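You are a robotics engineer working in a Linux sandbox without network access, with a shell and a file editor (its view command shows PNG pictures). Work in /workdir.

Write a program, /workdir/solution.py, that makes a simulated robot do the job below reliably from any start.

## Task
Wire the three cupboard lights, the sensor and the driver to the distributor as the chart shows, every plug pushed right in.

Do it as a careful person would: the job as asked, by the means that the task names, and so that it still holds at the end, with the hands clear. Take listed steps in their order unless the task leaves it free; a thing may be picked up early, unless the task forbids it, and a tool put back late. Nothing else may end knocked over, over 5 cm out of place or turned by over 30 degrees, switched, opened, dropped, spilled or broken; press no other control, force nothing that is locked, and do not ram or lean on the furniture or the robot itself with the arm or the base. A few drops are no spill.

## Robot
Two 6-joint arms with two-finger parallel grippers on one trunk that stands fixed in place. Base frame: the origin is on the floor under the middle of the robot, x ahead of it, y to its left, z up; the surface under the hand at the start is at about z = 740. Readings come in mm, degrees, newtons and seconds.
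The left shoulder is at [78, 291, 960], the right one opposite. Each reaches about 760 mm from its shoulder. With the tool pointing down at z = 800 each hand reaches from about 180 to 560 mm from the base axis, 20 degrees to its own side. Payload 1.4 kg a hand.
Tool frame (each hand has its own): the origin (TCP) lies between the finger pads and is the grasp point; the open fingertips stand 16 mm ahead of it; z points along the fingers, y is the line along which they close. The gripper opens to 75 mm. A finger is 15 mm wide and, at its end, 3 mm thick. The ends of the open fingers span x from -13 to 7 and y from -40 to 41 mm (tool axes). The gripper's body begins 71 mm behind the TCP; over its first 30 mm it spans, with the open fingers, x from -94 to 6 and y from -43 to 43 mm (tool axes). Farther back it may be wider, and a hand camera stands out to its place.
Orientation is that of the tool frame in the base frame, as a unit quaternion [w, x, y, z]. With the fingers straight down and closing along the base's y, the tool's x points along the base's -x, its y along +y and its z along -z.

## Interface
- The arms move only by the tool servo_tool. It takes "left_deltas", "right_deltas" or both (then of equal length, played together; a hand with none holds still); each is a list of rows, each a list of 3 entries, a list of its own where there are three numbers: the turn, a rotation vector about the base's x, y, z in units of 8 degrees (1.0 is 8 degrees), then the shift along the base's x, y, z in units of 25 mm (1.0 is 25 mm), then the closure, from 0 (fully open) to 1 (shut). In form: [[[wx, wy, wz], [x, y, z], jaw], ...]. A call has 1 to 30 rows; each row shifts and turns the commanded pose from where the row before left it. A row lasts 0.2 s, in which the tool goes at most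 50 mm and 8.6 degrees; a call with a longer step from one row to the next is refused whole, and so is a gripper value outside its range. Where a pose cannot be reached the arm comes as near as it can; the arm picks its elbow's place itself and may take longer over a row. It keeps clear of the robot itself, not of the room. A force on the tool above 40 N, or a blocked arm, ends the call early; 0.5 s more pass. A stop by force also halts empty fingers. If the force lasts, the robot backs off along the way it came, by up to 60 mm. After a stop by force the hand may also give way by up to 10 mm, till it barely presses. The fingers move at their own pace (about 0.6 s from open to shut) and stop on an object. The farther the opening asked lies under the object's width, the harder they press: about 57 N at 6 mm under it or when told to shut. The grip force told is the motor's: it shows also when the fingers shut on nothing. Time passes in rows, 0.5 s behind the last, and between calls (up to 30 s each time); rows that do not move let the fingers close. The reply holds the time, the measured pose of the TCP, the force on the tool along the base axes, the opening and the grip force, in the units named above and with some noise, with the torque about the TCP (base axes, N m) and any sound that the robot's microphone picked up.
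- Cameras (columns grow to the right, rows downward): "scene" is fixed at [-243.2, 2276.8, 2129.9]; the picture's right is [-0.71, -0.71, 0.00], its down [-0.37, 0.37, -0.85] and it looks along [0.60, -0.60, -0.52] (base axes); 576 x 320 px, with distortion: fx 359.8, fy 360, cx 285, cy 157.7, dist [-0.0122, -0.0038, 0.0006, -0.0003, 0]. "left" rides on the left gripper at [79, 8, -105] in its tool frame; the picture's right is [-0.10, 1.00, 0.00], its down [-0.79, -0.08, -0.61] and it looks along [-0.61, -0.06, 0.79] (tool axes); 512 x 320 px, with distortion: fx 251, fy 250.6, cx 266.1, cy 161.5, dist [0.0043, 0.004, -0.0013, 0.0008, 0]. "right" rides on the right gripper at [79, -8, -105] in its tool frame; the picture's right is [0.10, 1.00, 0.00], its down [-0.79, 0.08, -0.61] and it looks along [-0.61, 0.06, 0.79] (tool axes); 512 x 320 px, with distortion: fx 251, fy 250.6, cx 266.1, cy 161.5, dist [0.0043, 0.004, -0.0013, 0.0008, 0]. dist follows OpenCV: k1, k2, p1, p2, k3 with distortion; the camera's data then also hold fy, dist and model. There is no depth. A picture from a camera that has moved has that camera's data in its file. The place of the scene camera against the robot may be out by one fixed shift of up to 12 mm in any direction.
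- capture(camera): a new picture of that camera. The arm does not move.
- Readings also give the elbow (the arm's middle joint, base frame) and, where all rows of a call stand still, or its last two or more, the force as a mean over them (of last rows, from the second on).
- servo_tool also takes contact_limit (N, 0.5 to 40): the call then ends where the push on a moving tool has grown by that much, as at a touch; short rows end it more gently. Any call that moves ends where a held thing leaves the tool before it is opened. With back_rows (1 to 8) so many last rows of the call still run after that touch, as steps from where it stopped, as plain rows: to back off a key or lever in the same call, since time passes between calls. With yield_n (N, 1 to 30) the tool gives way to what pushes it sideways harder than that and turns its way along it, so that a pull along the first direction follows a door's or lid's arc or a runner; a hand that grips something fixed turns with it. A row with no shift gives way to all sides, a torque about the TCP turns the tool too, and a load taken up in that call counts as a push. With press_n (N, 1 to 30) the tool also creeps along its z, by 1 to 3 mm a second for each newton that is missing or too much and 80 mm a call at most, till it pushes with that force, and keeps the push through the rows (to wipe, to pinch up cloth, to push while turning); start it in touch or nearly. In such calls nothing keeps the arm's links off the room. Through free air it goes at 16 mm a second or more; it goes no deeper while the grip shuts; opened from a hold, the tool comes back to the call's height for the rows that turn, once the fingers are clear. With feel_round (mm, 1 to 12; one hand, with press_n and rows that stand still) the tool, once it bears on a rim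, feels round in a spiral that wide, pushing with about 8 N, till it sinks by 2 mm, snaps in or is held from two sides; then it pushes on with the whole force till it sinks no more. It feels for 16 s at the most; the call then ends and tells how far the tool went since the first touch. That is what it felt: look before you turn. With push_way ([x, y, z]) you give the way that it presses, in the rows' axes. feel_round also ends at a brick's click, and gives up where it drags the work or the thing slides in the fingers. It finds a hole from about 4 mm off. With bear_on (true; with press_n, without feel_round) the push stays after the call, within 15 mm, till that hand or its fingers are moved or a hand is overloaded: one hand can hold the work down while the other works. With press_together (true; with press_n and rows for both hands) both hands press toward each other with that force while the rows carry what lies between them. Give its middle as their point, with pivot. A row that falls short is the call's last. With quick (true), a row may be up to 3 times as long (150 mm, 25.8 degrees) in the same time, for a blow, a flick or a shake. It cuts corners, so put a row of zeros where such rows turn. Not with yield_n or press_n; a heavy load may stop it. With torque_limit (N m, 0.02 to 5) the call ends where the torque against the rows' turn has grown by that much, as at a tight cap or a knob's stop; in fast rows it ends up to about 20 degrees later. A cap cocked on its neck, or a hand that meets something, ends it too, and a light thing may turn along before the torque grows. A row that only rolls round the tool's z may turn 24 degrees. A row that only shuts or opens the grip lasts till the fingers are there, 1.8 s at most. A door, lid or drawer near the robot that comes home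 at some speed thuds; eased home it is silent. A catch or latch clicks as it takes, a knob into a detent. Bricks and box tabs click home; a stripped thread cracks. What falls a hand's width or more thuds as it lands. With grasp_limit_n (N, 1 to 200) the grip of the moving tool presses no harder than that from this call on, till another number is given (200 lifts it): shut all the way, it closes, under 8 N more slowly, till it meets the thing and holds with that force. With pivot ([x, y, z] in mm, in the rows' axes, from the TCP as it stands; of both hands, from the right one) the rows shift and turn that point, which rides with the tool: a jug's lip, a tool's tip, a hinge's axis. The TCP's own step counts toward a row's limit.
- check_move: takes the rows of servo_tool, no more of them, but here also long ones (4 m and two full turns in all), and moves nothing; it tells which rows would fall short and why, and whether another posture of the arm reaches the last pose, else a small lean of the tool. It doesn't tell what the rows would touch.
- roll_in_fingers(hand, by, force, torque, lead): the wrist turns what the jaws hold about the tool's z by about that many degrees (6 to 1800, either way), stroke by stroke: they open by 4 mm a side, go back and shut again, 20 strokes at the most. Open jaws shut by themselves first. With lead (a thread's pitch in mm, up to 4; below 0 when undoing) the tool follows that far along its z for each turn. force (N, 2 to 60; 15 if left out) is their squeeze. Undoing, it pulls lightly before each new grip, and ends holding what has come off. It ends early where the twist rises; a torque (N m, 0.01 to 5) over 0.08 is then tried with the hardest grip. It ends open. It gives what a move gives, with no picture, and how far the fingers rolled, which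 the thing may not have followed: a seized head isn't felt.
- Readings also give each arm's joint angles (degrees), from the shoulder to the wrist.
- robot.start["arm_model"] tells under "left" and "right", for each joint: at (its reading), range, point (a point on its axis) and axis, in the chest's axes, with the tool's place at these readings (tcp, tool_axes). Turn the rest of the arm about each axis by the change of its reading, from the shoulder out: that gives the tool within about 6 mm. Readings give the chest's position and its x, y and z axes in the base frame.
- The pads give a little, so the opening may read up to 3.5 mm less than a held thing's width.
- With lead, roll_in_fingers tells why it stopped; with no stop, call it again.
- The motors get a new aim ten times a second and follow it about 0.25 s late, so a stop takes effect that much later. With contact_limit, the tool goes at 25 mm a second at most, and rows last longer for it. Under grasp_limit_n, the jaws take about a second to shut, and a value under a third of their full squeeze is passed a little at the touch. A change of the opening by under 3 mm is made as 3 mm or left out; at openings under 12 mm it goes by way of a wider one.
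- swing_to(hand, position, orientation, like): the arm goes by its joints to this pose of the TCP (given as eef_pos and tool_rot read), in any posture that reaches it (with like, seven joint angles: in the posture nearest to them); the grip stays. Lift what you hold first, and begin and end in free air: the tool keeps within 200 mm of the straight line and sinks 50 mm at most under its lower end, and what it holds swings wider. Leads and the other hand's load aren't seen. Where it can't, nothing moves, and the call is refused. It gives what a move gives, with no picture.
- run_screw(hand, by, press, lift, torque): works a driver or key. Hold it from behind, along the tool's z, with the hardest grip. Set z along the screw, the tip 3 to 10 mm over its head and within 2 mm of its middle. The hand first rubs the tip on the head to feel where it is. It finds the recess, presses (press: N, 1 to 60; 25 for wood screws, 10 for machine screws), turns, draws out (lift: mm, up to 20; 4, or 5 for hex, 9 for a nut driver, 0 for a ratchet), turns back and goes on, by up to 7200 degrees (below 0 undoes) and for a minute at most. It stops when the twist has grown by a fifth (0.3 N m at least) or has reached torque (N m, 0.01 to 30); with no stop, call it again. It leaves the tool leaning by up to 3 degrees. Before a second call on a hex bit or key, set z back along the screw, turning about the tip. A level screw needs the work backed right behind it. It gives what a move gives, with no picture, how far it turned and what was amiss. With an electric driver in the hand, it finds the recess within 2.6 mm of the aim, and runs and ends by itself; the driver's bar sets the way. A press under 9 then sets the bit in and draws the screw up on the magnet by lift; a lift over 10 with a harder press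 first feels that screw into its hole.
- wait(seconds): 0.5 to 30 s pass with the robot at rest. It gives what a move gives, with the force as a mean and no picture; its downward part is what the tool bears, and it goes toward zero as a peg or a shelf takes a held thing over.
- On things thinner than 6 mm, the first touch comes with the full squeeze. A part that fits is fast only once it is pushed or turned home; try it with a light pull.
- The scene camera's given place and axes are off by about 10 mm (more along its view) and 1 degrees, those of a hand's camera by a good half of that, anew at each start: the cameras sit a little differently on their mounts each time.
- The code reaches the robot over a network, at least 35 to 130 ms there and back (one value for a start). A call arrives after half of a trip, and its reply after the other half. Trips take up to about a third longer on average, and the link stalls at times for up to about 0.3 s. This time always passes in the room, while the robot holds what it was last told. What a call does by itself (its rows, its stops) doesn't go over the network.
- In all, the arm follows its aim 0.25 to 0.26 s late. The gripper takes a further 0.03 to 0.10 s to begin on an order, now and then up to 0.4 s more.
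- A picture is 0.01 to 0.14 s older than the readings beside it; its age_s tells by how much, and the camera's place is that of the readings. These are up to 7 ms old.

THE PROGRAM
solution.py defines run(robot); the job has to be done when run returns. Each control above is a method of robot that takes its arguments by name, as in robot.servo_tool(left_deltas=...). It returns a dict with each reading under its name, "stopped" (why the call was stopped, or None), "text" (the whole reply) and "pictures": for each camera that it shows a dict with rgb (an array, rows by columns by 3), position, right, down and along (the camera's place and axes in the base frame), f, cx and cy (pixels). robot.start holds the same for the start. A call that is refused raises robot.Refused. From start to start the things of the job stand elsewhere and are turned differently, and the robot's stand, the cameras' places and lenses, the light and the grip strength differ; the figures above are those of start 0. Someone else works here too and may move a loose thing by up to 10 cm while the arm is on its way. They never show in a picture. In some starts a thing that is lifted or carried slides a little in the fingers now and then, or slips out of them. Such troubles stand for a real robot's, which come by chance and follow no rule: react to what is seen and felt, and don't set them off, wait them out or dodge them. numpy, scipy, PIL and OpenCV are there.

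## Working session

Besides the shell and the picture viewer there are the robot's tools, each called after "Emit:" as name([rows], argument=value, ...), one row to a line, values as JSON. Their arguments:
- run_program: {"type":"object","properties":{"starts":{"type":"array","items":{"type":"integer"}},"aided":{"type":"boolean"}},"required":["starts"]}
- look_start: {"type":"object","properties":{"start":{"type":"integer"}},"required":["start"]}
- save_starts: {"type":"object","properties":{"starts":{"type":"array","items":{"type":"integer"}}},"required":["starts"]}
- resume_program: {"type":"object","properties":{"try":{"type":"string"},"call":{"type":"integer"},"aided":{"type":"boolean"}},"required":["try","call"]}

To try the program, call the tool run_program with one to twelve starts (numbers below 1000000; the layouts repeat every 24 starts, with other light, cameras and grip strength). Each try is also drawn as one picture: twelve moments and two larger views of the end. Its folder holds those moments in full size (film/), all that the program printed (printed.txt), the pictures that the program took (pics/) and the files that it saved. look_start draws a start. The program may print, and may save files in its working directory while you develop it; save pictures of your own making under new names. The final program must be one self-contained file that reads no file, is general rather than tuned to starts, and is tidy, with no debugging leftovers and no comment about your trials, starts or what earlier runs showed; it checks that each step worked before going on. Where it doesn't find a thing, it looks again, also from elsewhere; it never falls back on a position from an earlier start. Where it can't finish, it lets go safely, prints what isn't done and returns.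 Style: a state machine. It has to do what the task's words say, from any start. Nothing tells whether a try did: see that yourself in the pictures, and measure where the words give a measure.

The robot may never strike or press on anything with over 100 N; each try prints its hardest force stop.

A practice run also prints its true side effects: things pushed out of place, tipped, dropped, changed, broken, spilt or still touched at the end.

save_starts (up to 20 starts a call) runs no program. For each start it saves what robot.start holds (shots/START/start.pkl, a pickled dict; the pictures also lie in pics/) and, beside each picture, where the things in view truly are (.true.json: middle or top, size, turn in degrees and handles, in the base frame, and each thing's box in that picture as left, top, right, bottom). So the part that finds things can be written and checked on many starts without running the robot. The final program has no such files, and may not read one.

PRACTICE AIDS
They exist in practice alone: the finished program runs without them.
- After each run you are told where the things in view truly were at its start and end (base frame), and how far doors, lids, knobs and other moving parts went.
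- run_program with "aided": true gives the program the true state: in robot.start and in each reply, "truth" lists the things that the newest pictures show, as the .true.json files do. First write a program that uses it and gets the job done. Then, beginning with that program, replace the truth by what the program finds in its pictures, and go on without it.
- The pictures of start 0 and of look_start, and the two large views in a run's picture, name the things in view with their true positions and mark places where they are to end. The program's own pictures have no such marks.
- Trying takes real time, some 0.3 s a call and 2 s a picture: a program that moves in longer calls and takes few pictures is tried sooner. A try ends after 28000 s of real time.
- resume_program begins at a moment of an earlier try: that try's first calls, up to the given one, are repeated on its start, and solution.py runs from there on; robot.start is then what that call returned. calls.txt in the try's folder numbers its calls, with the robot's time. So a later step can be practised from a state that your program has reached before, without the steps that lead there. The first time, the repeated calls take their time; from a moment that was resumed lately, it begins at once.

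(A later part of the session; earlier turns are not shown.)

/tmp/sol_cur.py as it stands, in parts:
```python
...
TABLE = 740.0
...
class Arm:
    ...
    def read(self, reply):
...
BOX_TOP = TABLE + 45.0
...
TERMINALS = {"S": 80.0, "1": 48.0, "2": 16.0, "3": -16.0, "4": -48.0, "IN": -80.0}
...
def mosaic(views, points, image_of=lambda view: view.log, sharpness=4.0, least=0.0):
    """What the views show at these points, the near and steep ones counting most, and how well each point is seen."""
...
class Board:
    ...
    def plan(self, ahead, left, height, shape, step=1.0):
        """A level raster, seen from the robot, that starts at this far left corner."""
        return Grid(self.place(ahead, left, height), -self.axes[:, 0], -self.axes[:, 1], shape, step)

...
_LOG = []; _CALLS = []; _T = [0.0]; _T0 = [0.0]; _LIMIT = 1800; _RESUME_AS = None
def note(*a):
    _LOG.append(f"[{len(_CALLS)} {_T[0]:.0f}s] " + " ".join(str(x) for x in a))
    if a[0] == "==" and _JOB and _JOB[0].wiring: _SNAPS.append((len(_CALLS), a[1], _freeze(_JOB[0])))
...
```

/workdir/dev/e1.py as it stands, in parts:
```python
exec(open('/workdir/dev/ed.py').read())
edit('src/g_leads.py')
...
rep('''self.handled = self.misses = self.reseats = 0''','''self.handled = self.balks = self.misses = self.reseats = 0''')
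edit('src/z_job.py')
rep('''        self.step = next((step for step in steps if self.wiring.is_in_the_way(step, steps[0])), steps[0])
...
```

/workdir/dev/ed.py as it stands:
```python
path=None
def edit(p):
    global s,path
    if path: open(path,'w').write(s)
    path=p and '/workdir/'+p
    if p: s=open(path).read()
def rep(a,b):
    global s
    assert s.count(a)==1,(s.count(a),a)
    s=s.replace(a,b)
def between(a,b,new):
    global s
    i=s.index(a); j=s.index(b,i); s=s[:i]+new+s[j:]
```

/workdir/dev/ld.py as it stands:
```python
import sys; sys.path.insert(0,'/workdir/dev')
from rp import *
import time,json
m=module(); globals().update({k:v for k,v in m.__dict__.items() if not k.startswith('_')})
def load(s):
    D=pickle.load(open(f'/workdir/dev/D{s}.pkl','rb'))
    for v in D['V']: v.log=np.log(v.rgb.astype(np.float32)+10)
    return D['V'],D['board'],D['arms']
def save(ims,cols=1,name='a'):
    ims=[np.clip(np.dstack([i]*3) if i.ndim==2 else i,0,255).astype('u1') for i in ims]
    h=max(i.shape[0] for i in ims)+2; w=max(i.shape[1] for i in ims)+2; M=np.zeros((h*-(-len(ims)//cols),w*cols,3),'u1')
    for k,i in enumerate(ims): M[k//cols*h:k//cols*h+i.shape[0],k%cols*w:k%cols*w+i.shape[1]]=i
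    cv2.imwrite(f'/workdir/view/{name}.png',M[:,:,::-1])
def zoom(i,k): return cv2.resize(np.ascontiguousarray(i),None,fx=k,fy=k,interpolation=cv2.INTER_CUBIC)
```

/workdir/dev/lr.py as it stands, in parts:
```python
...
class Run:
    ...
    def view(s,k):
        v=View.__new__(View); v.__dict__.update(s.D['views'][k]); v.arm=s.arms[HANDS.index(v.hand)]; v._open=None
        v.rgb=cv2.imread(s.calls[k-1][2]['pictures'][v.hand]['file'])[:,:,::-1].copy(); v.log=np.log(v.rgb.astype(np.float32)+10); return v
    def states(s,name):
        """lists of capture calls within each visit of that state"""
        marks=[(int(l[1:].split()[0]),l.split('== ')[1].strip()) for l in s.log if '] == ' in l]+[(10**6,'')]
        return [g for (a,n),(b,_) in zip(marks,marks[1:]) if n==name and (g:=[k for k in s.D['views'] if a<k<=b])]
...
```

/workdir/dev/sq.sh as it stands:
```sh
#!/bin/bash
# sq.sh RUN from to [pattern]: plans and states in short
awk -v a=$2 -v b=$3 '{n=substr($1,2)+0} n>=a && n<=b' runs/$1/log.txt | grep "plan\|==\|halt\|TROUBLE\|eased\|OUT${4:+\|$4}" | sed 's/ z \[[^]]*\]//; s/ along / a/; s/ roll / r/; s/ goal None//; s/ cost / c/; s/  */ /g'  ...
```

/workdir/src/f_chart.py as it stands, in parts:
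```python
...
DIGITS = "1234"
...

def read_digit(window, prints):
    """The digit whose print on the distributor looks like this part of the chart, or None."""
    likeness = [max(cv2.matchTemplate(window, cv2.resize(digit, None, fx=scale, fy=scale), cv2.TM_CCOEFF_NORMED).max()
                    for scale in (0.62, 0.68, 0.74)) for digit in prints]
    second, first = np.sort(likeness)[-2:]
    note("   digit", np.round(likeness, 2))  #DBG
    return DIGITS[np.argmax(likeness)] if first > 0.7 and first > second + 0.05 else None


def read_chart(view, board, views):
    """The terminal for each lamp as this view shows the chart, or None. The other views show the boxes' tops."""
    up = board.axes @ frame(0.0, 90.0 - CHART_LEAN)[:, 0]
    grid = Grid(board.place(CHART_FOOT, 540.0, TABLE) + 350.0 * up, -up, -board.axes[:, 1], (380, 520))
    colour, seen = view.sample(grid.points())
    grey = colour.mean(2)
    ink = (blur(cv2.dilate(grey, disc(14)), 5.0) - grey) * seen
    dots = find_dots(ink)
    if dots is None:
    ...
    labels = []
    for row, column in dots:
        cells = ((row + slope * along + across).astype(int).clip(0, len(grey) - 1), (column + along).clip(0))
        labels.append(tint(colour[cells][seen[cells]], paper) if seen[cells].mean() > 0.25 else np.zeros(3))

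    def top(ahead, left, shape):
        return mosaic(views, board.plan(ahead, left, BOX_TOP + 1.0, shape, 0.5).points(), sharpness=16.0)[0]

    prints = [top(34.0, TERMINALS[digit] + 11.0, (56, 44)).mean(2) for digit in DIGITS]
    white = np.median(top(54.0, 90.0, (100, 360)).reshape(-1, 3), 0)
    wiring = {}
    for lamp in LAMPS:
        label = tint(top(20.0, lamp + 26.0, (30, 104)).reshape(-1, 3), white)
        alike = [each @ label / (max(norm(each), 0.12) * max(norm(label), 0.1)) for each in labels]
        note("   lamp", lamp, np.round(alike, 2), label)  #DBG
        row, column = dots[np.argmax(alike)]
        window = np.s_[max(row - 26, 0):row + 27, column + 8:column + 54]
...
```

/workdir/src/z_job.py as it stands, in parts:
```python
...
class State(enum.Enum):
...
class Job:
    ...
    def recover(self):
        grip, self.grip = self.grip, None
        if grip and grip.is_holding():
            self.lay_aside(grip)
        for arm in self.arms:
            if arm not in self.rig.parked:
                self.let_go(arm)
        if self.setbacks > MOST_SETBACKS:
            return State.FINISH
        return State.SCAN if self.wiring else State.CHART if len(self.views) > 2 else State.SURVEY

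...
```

View /workdir/view/a.png

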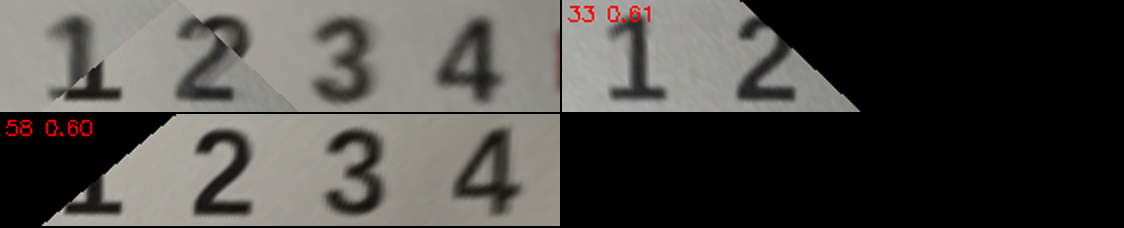

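```bash
cd /workdir && python3 - <<'E'
exec(open('/workdir/dev/ed.py').read())
edit('src/f_chart.py')
between('def read_digit(','def read_chart(','''def prints_of(digit, board, views):
    """A digit on the distributor's top, from the three best views that show all of it, in the chart's sizes."""
    points = board.plan(34.0, TERMINALS[digit] + 11.0, BOX_TOP + 1.0, (56, 44), 0.5).points()
    pictures = sorted((mosaic([view], points) for view in views), key=lambda each: -each[1].min())
    return [cv2.resize(picture.mean(2), None, fx=scale, fy=scale)
            for picture, quality in pictures[:3] for scale in (0.62, 0.68, 0.74) if quality.min() > 0.1]


def read_digit(window, prints):
    """The digit whose print on the distributor looks like this part of the chart, or None."""
    likeness = [max((cv2.matchTemplate(window, each, cv2.TM_CCOEFF_NORMED).max() for each in shapes), default=0.0)
                for shapes in prints]
    second, first = np.sort(likeness)[-2:]
    note("   digit", np.round(likeness, 2))  #DBG
    return DIGITS[np.argmax(likeness)] if first > 0.83 and first > second + 0.07 else None


''')
rep("prints = [top(34.0, TERMINALS[digit] + 11.0, (56, 44)).mean(2) for digit in DIGITS]","prints = [prints_of(digit, board, views) for digit in DIGITS]")
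edit('src/z_job.py')
rep("return State.SCAN if self.wiring else State.CHART if len(self.views) > 2 else State.SURVEY","return State.SCAN if self.wiring else State.SURVEY")
edit(None)
E
sed -n 26,48p src/f_chart.py; cat > dev/t63.py <<'E'
exec(open('/workdir/dev/lr.py').read())
import glob
A=[]; bad=0
for d in sorted(sum([glob.glob('/workdir/runs/'+p) for p in sys.argv[1:]],[])):
    R=Run(os.path.basename(d)); G=R.states('CHART'); ks=[k for k in R.D['views'] if k<G[0][0]]; V=[R.view(k) for k in ks]
    out=[]
    for k in G[0]:
        del m._LOG[:]; r=read_chart(R.view(k),R.board,V); out.append(r and ''.join(r.values()))
        A+=[[float(x) for x in re.findall(r'-?\d+\.\d*',l.split('digit')[1])] for l in m._LOG if 'digit' in l]
    if out[:2]!=['314']*2: print(R.name,out)
A=np.array(A); S=np.sort(A,1)
for d in range(4):
    mm=A.argmax(1)==d
    if mm.any(): print(d+1,mm.sum(),'first',np.percentile(S[mm,-1],[0,5,25,50,100]).round(2),'margin',np.percentile(S[mm,-1]-S[mm,-2],[0,5,25,50,100]).round(2),'second',S[mm,-2].max())
E
python3 dev/t63.py '053_*' '04[01]_*' '03[023]_*' '028_*'
```

```text
def prints_of(digit, board, views):
    """A digit on the distributor's top, from the three best views that show all of it, in the chart's sizes."""
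    points = board.plan(34.0, TERMINALS[digit] + 11.0, BOX_TOP + 1.0, (56, 44), 0.5).points()
    pictures = sorted((mosaic([view], points) for view in views), key=lambda each: -each[1].min())
    return [cv2.resize(picture.mean(2), None, fx=scale, fy=scale)
            for picture, quality in pictures[:3] for scale in (0.62, 0.68, 0.74) if quality.min() > 0.1]


def read_digit(window, prints):
    """The digit whose print on the distributor looks like this part of the chart, or None."""
    likeness = [max((cv2.matchTemplate(window, each, cv2.TM_CCOEFF_NORMED).max() for each in shapes), default=0.0)
                for shapes in prints]
    second, first = np.sort(likeness)[-2:]
    note("   digit", np.round(likeness, 2))  #DBG
    return DIGITS[np.argmax(likeness)] if first > 0.83 and first > second + 0.07 else None


def read_chart(view, board, views):
    """The terminal for each lamp as this view shows the chart, or None. The other views show the boxes' tops."""
    up = board.axes @ frame(0.0, 90.0 - CHART_LEAN)[:, 0]
    grid = Grid(board.place(CHART_FOOT, 540.0, TABLE) + 350.0 * up, -up, -board.axes[:, 1], (380, 520))Traceback (most recent call last):
  File "/workdir/dev/t63.py", line 5, in <module>
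    R=Run(os.path.basename(d)); G=R.states('CHART'); ks=[k for k in R.D['views'] if k<G[0][0]]; V=[R.view(k) for k in ks]
  File "<string>", line 6, in __init__
  File "/tmp/sol_cur.py", line 2408, in _history
    start, calls = _pk.load(open(f"{folder}/calls.pkl", "rb"))
                            ~~~~^^^^^^^^^^^^^^^^^^^^^^^^^^^^^
FileNotFoundError: [Errno 2] No such file or directory: '/workdir/runs/030_start145/calls.pkl'
```

```bash
cd /workdir && python3 dev/t63.py '053_*' '04[01]_*' '03[23]_*' '028_*'
```

```text
040_start299 ['314', None, '314']
041_start371 ['314', None, '314']
1 126 first [0.94 0.96 0.97 0.97 0.99] margin [0.15 0.17 0.19 0.22 0.29] second 0.82
3 126 first [0.92 0.94 0.95 0.96 0.98] margin [0.14 0.15 0.17 0.18 0.23] second 0.82
4 126 first [0.94 0.95 0.96 0.97 0.99] margin [0.18 0.22 0.25 0.27 0.32] second 0.78
```

```bash
cd /workdir && dev/sq.sh 053_start277 0 420 | cut -c1-170 | head -50
```

```text
[0 0s] == SURVEY > CHART > SCAN > CHOOSE
[88 123s] plan black [-29. -49.] -86 to 80.0 left c2.3 PICK a-3 r0.0 goal ([-66.0, 110.0], -6) > INSPECT
[91 134s] plan black [-28. -47.] -92 to 80.0 left c2.2 PICK a-3 r0.0 goal ([-66.0, 110.0], 3) > PICK > LAY > SCAN > CHOOSE
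[119 182s] plan white [ -26. -226.] -93 to 48.0 right c8.1 rev TUG a-137 r0.0 goal ([-96.0, -104.0], -93) > TUG > SCAN > CHOOSE
[148 234s] plan white [ -59. -109.] -66 to 48.0 left c0.3 PICK a-3 r0 > INSPECT
[150 240s] plan white [ -58. -108.] -66 to 48.0 left c0.3 PICK a-3 r0 > PICK > GAUGE > INSERT
[180 293s] eased [ 3.84 -0.65 0.24] [-5.9 1.8 2.8] 12.1 snap > SCAN > CHOOSE
[199 318s] plan white [-143. -68.] -109 to -16.0 left c0.3 PICK a-3 r0 > INSPECT
[202 328s] plan white [-143. -69.] -103 to -16.0 left c0.2 PICK a-3 r0 > PICK > GAUGE > INSERT
[226 370s] eased [ 1.93 -0.38 0.26] [-4.8 3.1 0.8] 12.1 snap > SCAN > CHOOSE > SCAN > CHOOSE
[262 417s] plan white [-197. 338.] 88 to -48.0 left c0.3 PICK a-3 r0 > INSPECT
[264 423s] plan white [-197. 337.] 88 to -48.0 left c0.3 PICK a-3 r0 > PICK > GAUGE > INSERT
[294 482s] eased [ 1.06 0.01 -1.73] [-6.2 4.4 1.3] 12.1 snap > SCAN > CHOOSE > SCAN > CHOOSE
[330 530s] plan red [-159. -268.] 143 to -80.0 right c4.2 PICK a2 r0.0 goal ([-76.0, -110.0], 3) > INSPECT
[334 543s] plan red [-157. -268.] 144 to -80.0 right c4.6 PICK a-3 r0.0 goal ([-66.0, -110.0], -10) > PICK > LAY > SCAN > CHOOSE
[361 594s] plan white [-200. -223.] -43 to -223.0 right c0.7 PICK a-3 r0 > INSPECT
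[365 602s] plan white [-199. -223.] -43 to -223.0 right c0.7 PICK a-3 r0 > PICK > GAUGE > INSERT
[389 650s] eased [ 0.6 -0.13 -0.64] [-2.9 0.1 0.3] 12.1 snap > SCAN > CHOOSE
[408 674s] plan black [-42. 308.] 19 to 139.0 left c0.7 PICK a-3 r0.0 goal ([-56.0, 139.0], -1) > INSPECT
[410 678s] plan black [-42. 308.] 22 to 139.0 left c0.8 PICK a-3 r0.0 goal ([-56.0, 139.0], 2) > PICK > LAY
```

```bash
cd /workdir && sed -i 's/first > 0.83 and/first > 0.86 and/' src/f_chart.py; dev/sq.sh 053_start277 410 780 | cut -c1-170 | head -40; awk '{n=substr($1,2)+0} n>=400 && n<=680' runs/053_start277/log.txt | grep "scan white" | cut -c1-200
```

```text
[410 678s] plan black [-42. 308.] 22 to 139.0 left c0.8 PICK a-3 r0.0 goal ([-56.0, 139.0], 2) > PICK > LAY > SCAN > CHOOSE
[438 726s] TROUBLE CHOOSE no hand can take the white plug > RECOVER > SCAN > CHOOSE > SCAN > CHOOSE > SCAN > CHOOSE
[491 794s] TROUBLE CHOOSE no hand can take the white plug > RECOVER > SCAN > CHOOSE
[510 818s] TROUBLE CHOOSE no hand can take the white plug > RECOVER > SCAN > CHOOSE
[529 844s] TROUBLE CHOOSE no hand can take the white plug > RECOVER > SCAN > CHOOSE
[548 868s] TROUBLE CHOOSE no hand can take the white plug > RECOVER > SCAN > CHOOSE
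[567 894s] TROUBLE CHOOSE no hand can take the white plug > RECOVER > SCAN > CHOOSE
[586 919s] TROUBLE CHOOSE no hand can take the white plug > RECOVER > SCAN > CHOOSE
[605 944s] TROUBLE CHOOSE no hand can take the white plug > RECOVER > SCAN > CHOOSE
[624 970s] plan white [-16. 340.] -123 to 213.0 left c11.7 rev PICK a2 r0.0 goal ([-171.0, 448.0], 127) > INSPECT
[627 981s] plan white [-35. 356.] 54 to 213.0 left c5.5 TUG a-41 r0.0 goal ([-105.0, 235.0], 54) > TUG > SCAN > CHOOSE
[654 1025s] plan white [-100. 240.] 41 to 213.0 left c1.0 PICK a-3 r0 > INSPECT
[657 1033s] plan white [-99. 240.] 41 to 213.0 left c1.0 PICK a-3 r0 > PICK > GAUGE > INSERT
[685 1078s] eased [ 2.16 0.5 -1.94] [-9. 0.3 8. ] 12.1 snap > SCAN > CHOOSE
[704 1102s] plan white [-17. 349.] 96 to 297.0 left c3.8 PICK a2 r0.0 goal ([-77.0, 349.0], 96) > INSPECT
[707 1110s] plan white [-16. 348.] 94 to 297.0 left c3.8 PICK a2 r0.0 goal ([-76.0, 348.0], 94) > PICK
[712 1119s] TROUBLE PICK something lies under the fingers > RECOVER > SCAN > CHOOSE
[731 1144s] plan white [-19. 350.] 96 to 297.0 left c5.2 rev PICK a-3 r0.0 goal ([-79.0, 350.0], 96) > INSPECT
[734 1154s] plan white [-16. 350.] 92 to 297.0 left c4.6 DRAW a0 r0.0 goal ([-48.0, 348.0], 92) > DRAW > CHOOSE
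[746 1177s] plan white [-48. 348.] 92 to 297.0 left c1.6 PICK a-3 r0 > INSPECT
[748 1182s] plan white [-47. 348.] 104 to 297.0 left c0.4 PICK a-3 r0 > PICK > GAUGE > INSERT
[771 1223s] eased [ 1.77 -0.63 -0.9 ] [-5. 0.1 1.6] 12.1 snap > SCAN
[408 674s] scan white 2 [([-40.0, 361.0], 70, 1.6, 1.0), ([-9.0, -243.0], 138, 0.9, 0.7)]
[438 726s] scan white 2 [([-36.0, 358.0], 59, 1.5, 0.8), ([-7.0, -243.0], 93, 1.0, 0.5)]
[457 752s] scan white 2 [([-36.0, 357.0], 59, 1.5, 1.0)]
[474 773s] scan white 2 [([-33.0, 363.0], 46, 1.5, 0.5)]
[491 794s] scan white 2 [([-36.0, 358.0], 58, 1.4, 0.9)]
[510 818s] scan white 2 [([-35.0, 358.0], 50, 1.4, 0.9), ([-9.0, -243.0], 136, 0.8, 0.3)]
[529 844s] scan white 2 [([-35.0, 357.0], 56, 1.5, 1.1)]
[548 868s] scan white 2 [([-35.0, 358.0], 58, 1.6, 1.2)]
[567 894s] scan white 2 [([-24.0, 362.0], 136, 1.4, 1.0)]
[586 919s] scan white 2 [([-35.0, 358.0], 58, 1.6, 0.8)]
[605 944s] scan white 2 [([-36.0, 357.0], 58, 1.6, 0.8), ([-6.0, -242.0], 85, 1.0, 0.4)]
[624 970s] scan white 2 [([-33.0, 363.0], 48, 1.5, 0.6), ([-16.0, 340.0], -123, 0.8, 0.2)]
[654 1025s] scan white 2 [([-100.0, 240.0], 41, 1.9, 1.2), ([-17.0, 350.0], 98, 1.7, 1.1)]
```

```bash
cd /workdir && cat dev/pic.py | head -20; cat > dev/mo.py <<'E'
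"""mo.py RUN call.. : mosaics of the scans that end at or before these calls (board frame; left is left)"""
exec(open('/workdir/dev/lr.py').read())
R=Run(sys.argv[1]); G=R.states('SCAN'); out=[]; S=float(os.environ.get('S',1.0)); L=float(os.environ.get('L',500)); W=float(os.environ.get('W',900))
for c in map(int,sys.argv[2:]):
    g=[g for g in G if g[-1]<=c][-1]; V=[R.view(k) for k in g]
    grid=R.board.plan(40.0,L,TABLE+4.0,(int(290/S),int(W/S)),S); im=np.exp(mosaic(V,grid.points(),sharpness=12.0)[0])-10
    im=np.ascontiguousarray(255*(im.clip(0,255)/255)**0.75).astype('u1'); cv2.putText(im,f"{R.name[-3:]} {g[-1]}",(2,12),0,.45,(255,255,0)); out.append(im)
save(out,int(os.environ.get('COLS',1)),'a')
E
L=480 W=500 S=0.7 COLS=2 python3 dev/mo.py 053_start277 148 330 408 438 654 943
```

```text
"""pic.py run scale cols call[@x0,y0,x1,y1]... : pictures taken at these calls (log numbering), turned upright"""
import sys,pickle,glob,os,cv2,numpy as np
run='/workdir/runs/'+sys.argv[1]; k=float(sys.argv[2]); cols=int(sys.argv[3])
start,calls=pickle.load(open(f'{run}/calls.pkl','rb'))
files=sorted([f for f in glob.glob(f'{run}/pics/*.png') if not os.path.basename(f).startswith('000_')],key=lambda f:int(os.path.basename(f).split('_')[0]))
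own=[(i,p) for i,c in enumerate(calls,1) if not isinstance(c[2],str) for p in c[2]['pictures'].values()]
new=[p for i,p in own if 'file' not in p]
for p,f in zip(new,files[len(files)-len(new):]): p['file']=f
F={i:p['file'] for i,p in own}; ims=[]
for a in sys.argv[4:]:
    n,_,box=a.partition('@')
    ns=[i for i in F if int(n.split('-')[0])<=i<=int(n.split('-')[1])] if '-' in n else [max(i for i in F if i<=int(n))]
    for n in ns:
        im=cv2.imread(F[n])[::-1,::-1]
        if box: x0,y0,x1,y1=map(int,box.split(',')); im=im[y0:y1,x0:x1]
        im=cv2.resize(np.ascontiguousarray(im),None,fx=k,fy=k,interpolation=cv2.INTER_CUBIC)
        if os.environ.get('G'): im=np.uint8(255*(im/255.)**float(os.environ['G']))
        cv2.putText(im,str(n),(3,14),0,.5,(0,255,255),1); ims.append(im)
h=max(i.shape[0] for i in ims)+2; w=max(i.shape[1] for i in ims)+2; M=np.zeros((h*-(-len(ims)//cols),w*cols,3),'u1')
for j,i in enumerate(ims): M[j//cols*h:j//cols*h+i.shape[0],j%cols*w:j%cols*w+i.shape[1]]=i
```

View /workdir/view/a.png

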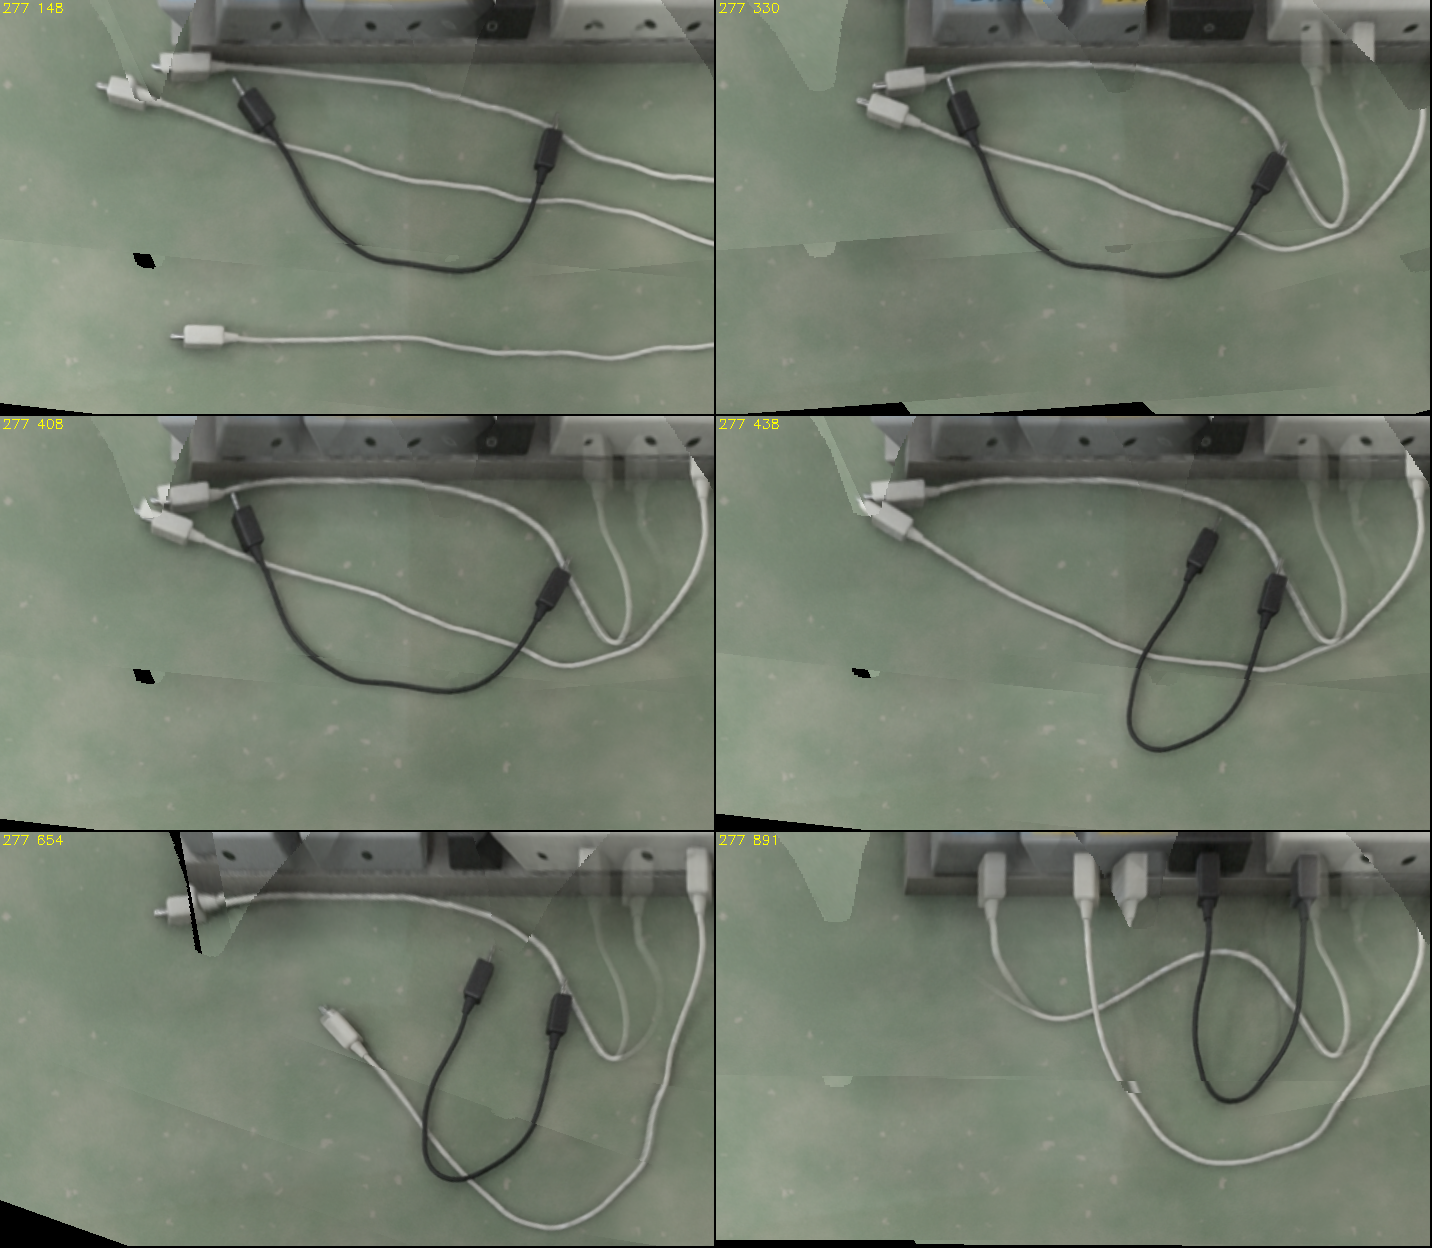

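```bash
cd /workdir; cat dev/dry.py dev/ld.py; sed -n 255,275p src/g_leads.py
```

```text
"""dry.py run n : thaws a snapshot with the current code and runs until the first call"""
import sys,types; sys.path.insert(0,'/workdir/dev'); import build
m=types.ModuleType('sol'); exec(compile(build.source(),'cur','exec'),m.__dict__)
d='/workdir/runs/'+sys.argv[1]; n=int(sys.argv[2]); rec=m._Rec(None,(d,n)); job,name=m._thaw(rec,d,n,(sys.argv+[None])[3])
try: job.run(m.State[name])
except m._End: pass
print('\n'.join(m._LOG))
import sys; sys.path.insert(0,'/workdir/dev')
from rp import *
import time,json
m=module(); globals().update({k:v for k,v in m.__dict__.items() if not k.startswith('_')})
def load(s):
    D=pickle.load(open(f'/workdir/dev/D{s}.pkl','rb'))
    for v in D['V']: v.log=np.log(v.rgb.astype(np.float32)+10)
    return D['V'],D['board'],D['arms']
def save(ims,cols=1,name='a'):
    ims=[np.clip(np.dstack([i]*3) if i.ndim==2 else i,0,255).astype('u1') for i in ims]
    h=max(i.shape[0] for i in ims)+2; w=max(i.shape[1] for i in ims)+2; M=np.zeros((h*-(-len(ims)//cols),w*cols,3),'u1')
    for k,i in enumerate(ims): M[k//cols*h:k//cols*h+i.shape[0],k%cols*w:k%cols*w+i.shape[1]]=i
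    cv2.imwrite(f'/workdir/view/{name}.png',M[:,:,::-1])
def zoom(i,k): return cv2.resize(np.ascontiguousarray(i),None,fx=k,fy=k,interpolation=cv2.INTER_CUBIC)
            cells = np.array([ends[costs.argmin()] for ends, _, costs in traces])
        strips = cells[:, None, None, None] + ways[:, None, None] * (np.arange(-9.0, 10.0, 3.0) + [[-6j], [0j], [6j]])
        shades = lookup(gaps, strips.imag, strips.real).mean(3)
        clarity = shades[..., ::2].min(2) - shades[..., 1]
        spots = []
        for k in (-clarity.max(1)).argsort():
            centre, way = vec(grid.place(cells[k].real, cells[k].imag)[:2], plug.centre[2]), ways[clarity[k].argmax()]
            if clarity[k].max() > 0.4 and all(norm(spot.centre - centre) > 14.0 for spot in spots):
                heading = heading_of(way.real * grid.down + way.imag * grid.right)
                spots.append(Plug(plug.colour, centre, frame(heading), clarity[k].max()))
        note("   cable", [(self.board.local(s.centre)[:2].round().tolist(), round(s.heading), round(float(s.fit), 1)) for s in spots])  #DBG
        return [spot for spot in spots if 32.0 < norm(spot.centre - plug.centre) < reach]

    def misfits(self, plugs):
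        """For each two of these white plugs, how badly a white cable of the right length fits between their tails."""
        grid, gaps = self.gaps(WHITE)
        tails, ways = np.transpose([tail_cell(grid, plug) for plug in plugs])
        costs = np.empty((len(plugs), len(plugs)))
        for k, (tail, way) in enumerate(zip(tails, ways)):
            ends, courses, cost = trace(gaps, tail, way, CABLE[WHITE])
            miss = (ends[:, None] - tails) / ways
```

```bash
cd /workdir; ls; wc -l src/*.py
```

```text
dev
old
pics
runs
shots
solution.py
src
start0
view
   213 src/a_geometry.py
   171 src/b_arm.py
   194 src/c_calibration.py
   194 src/d_motion.py
   148 src/e_board.py
    81 src/f_chart.py
   308 src/g_leads.py
   285 src/h_plans.py
    63 src/i_outlines.py
   149 src/j_wiring.py
   528 src/z_job.py
  2334 total
```

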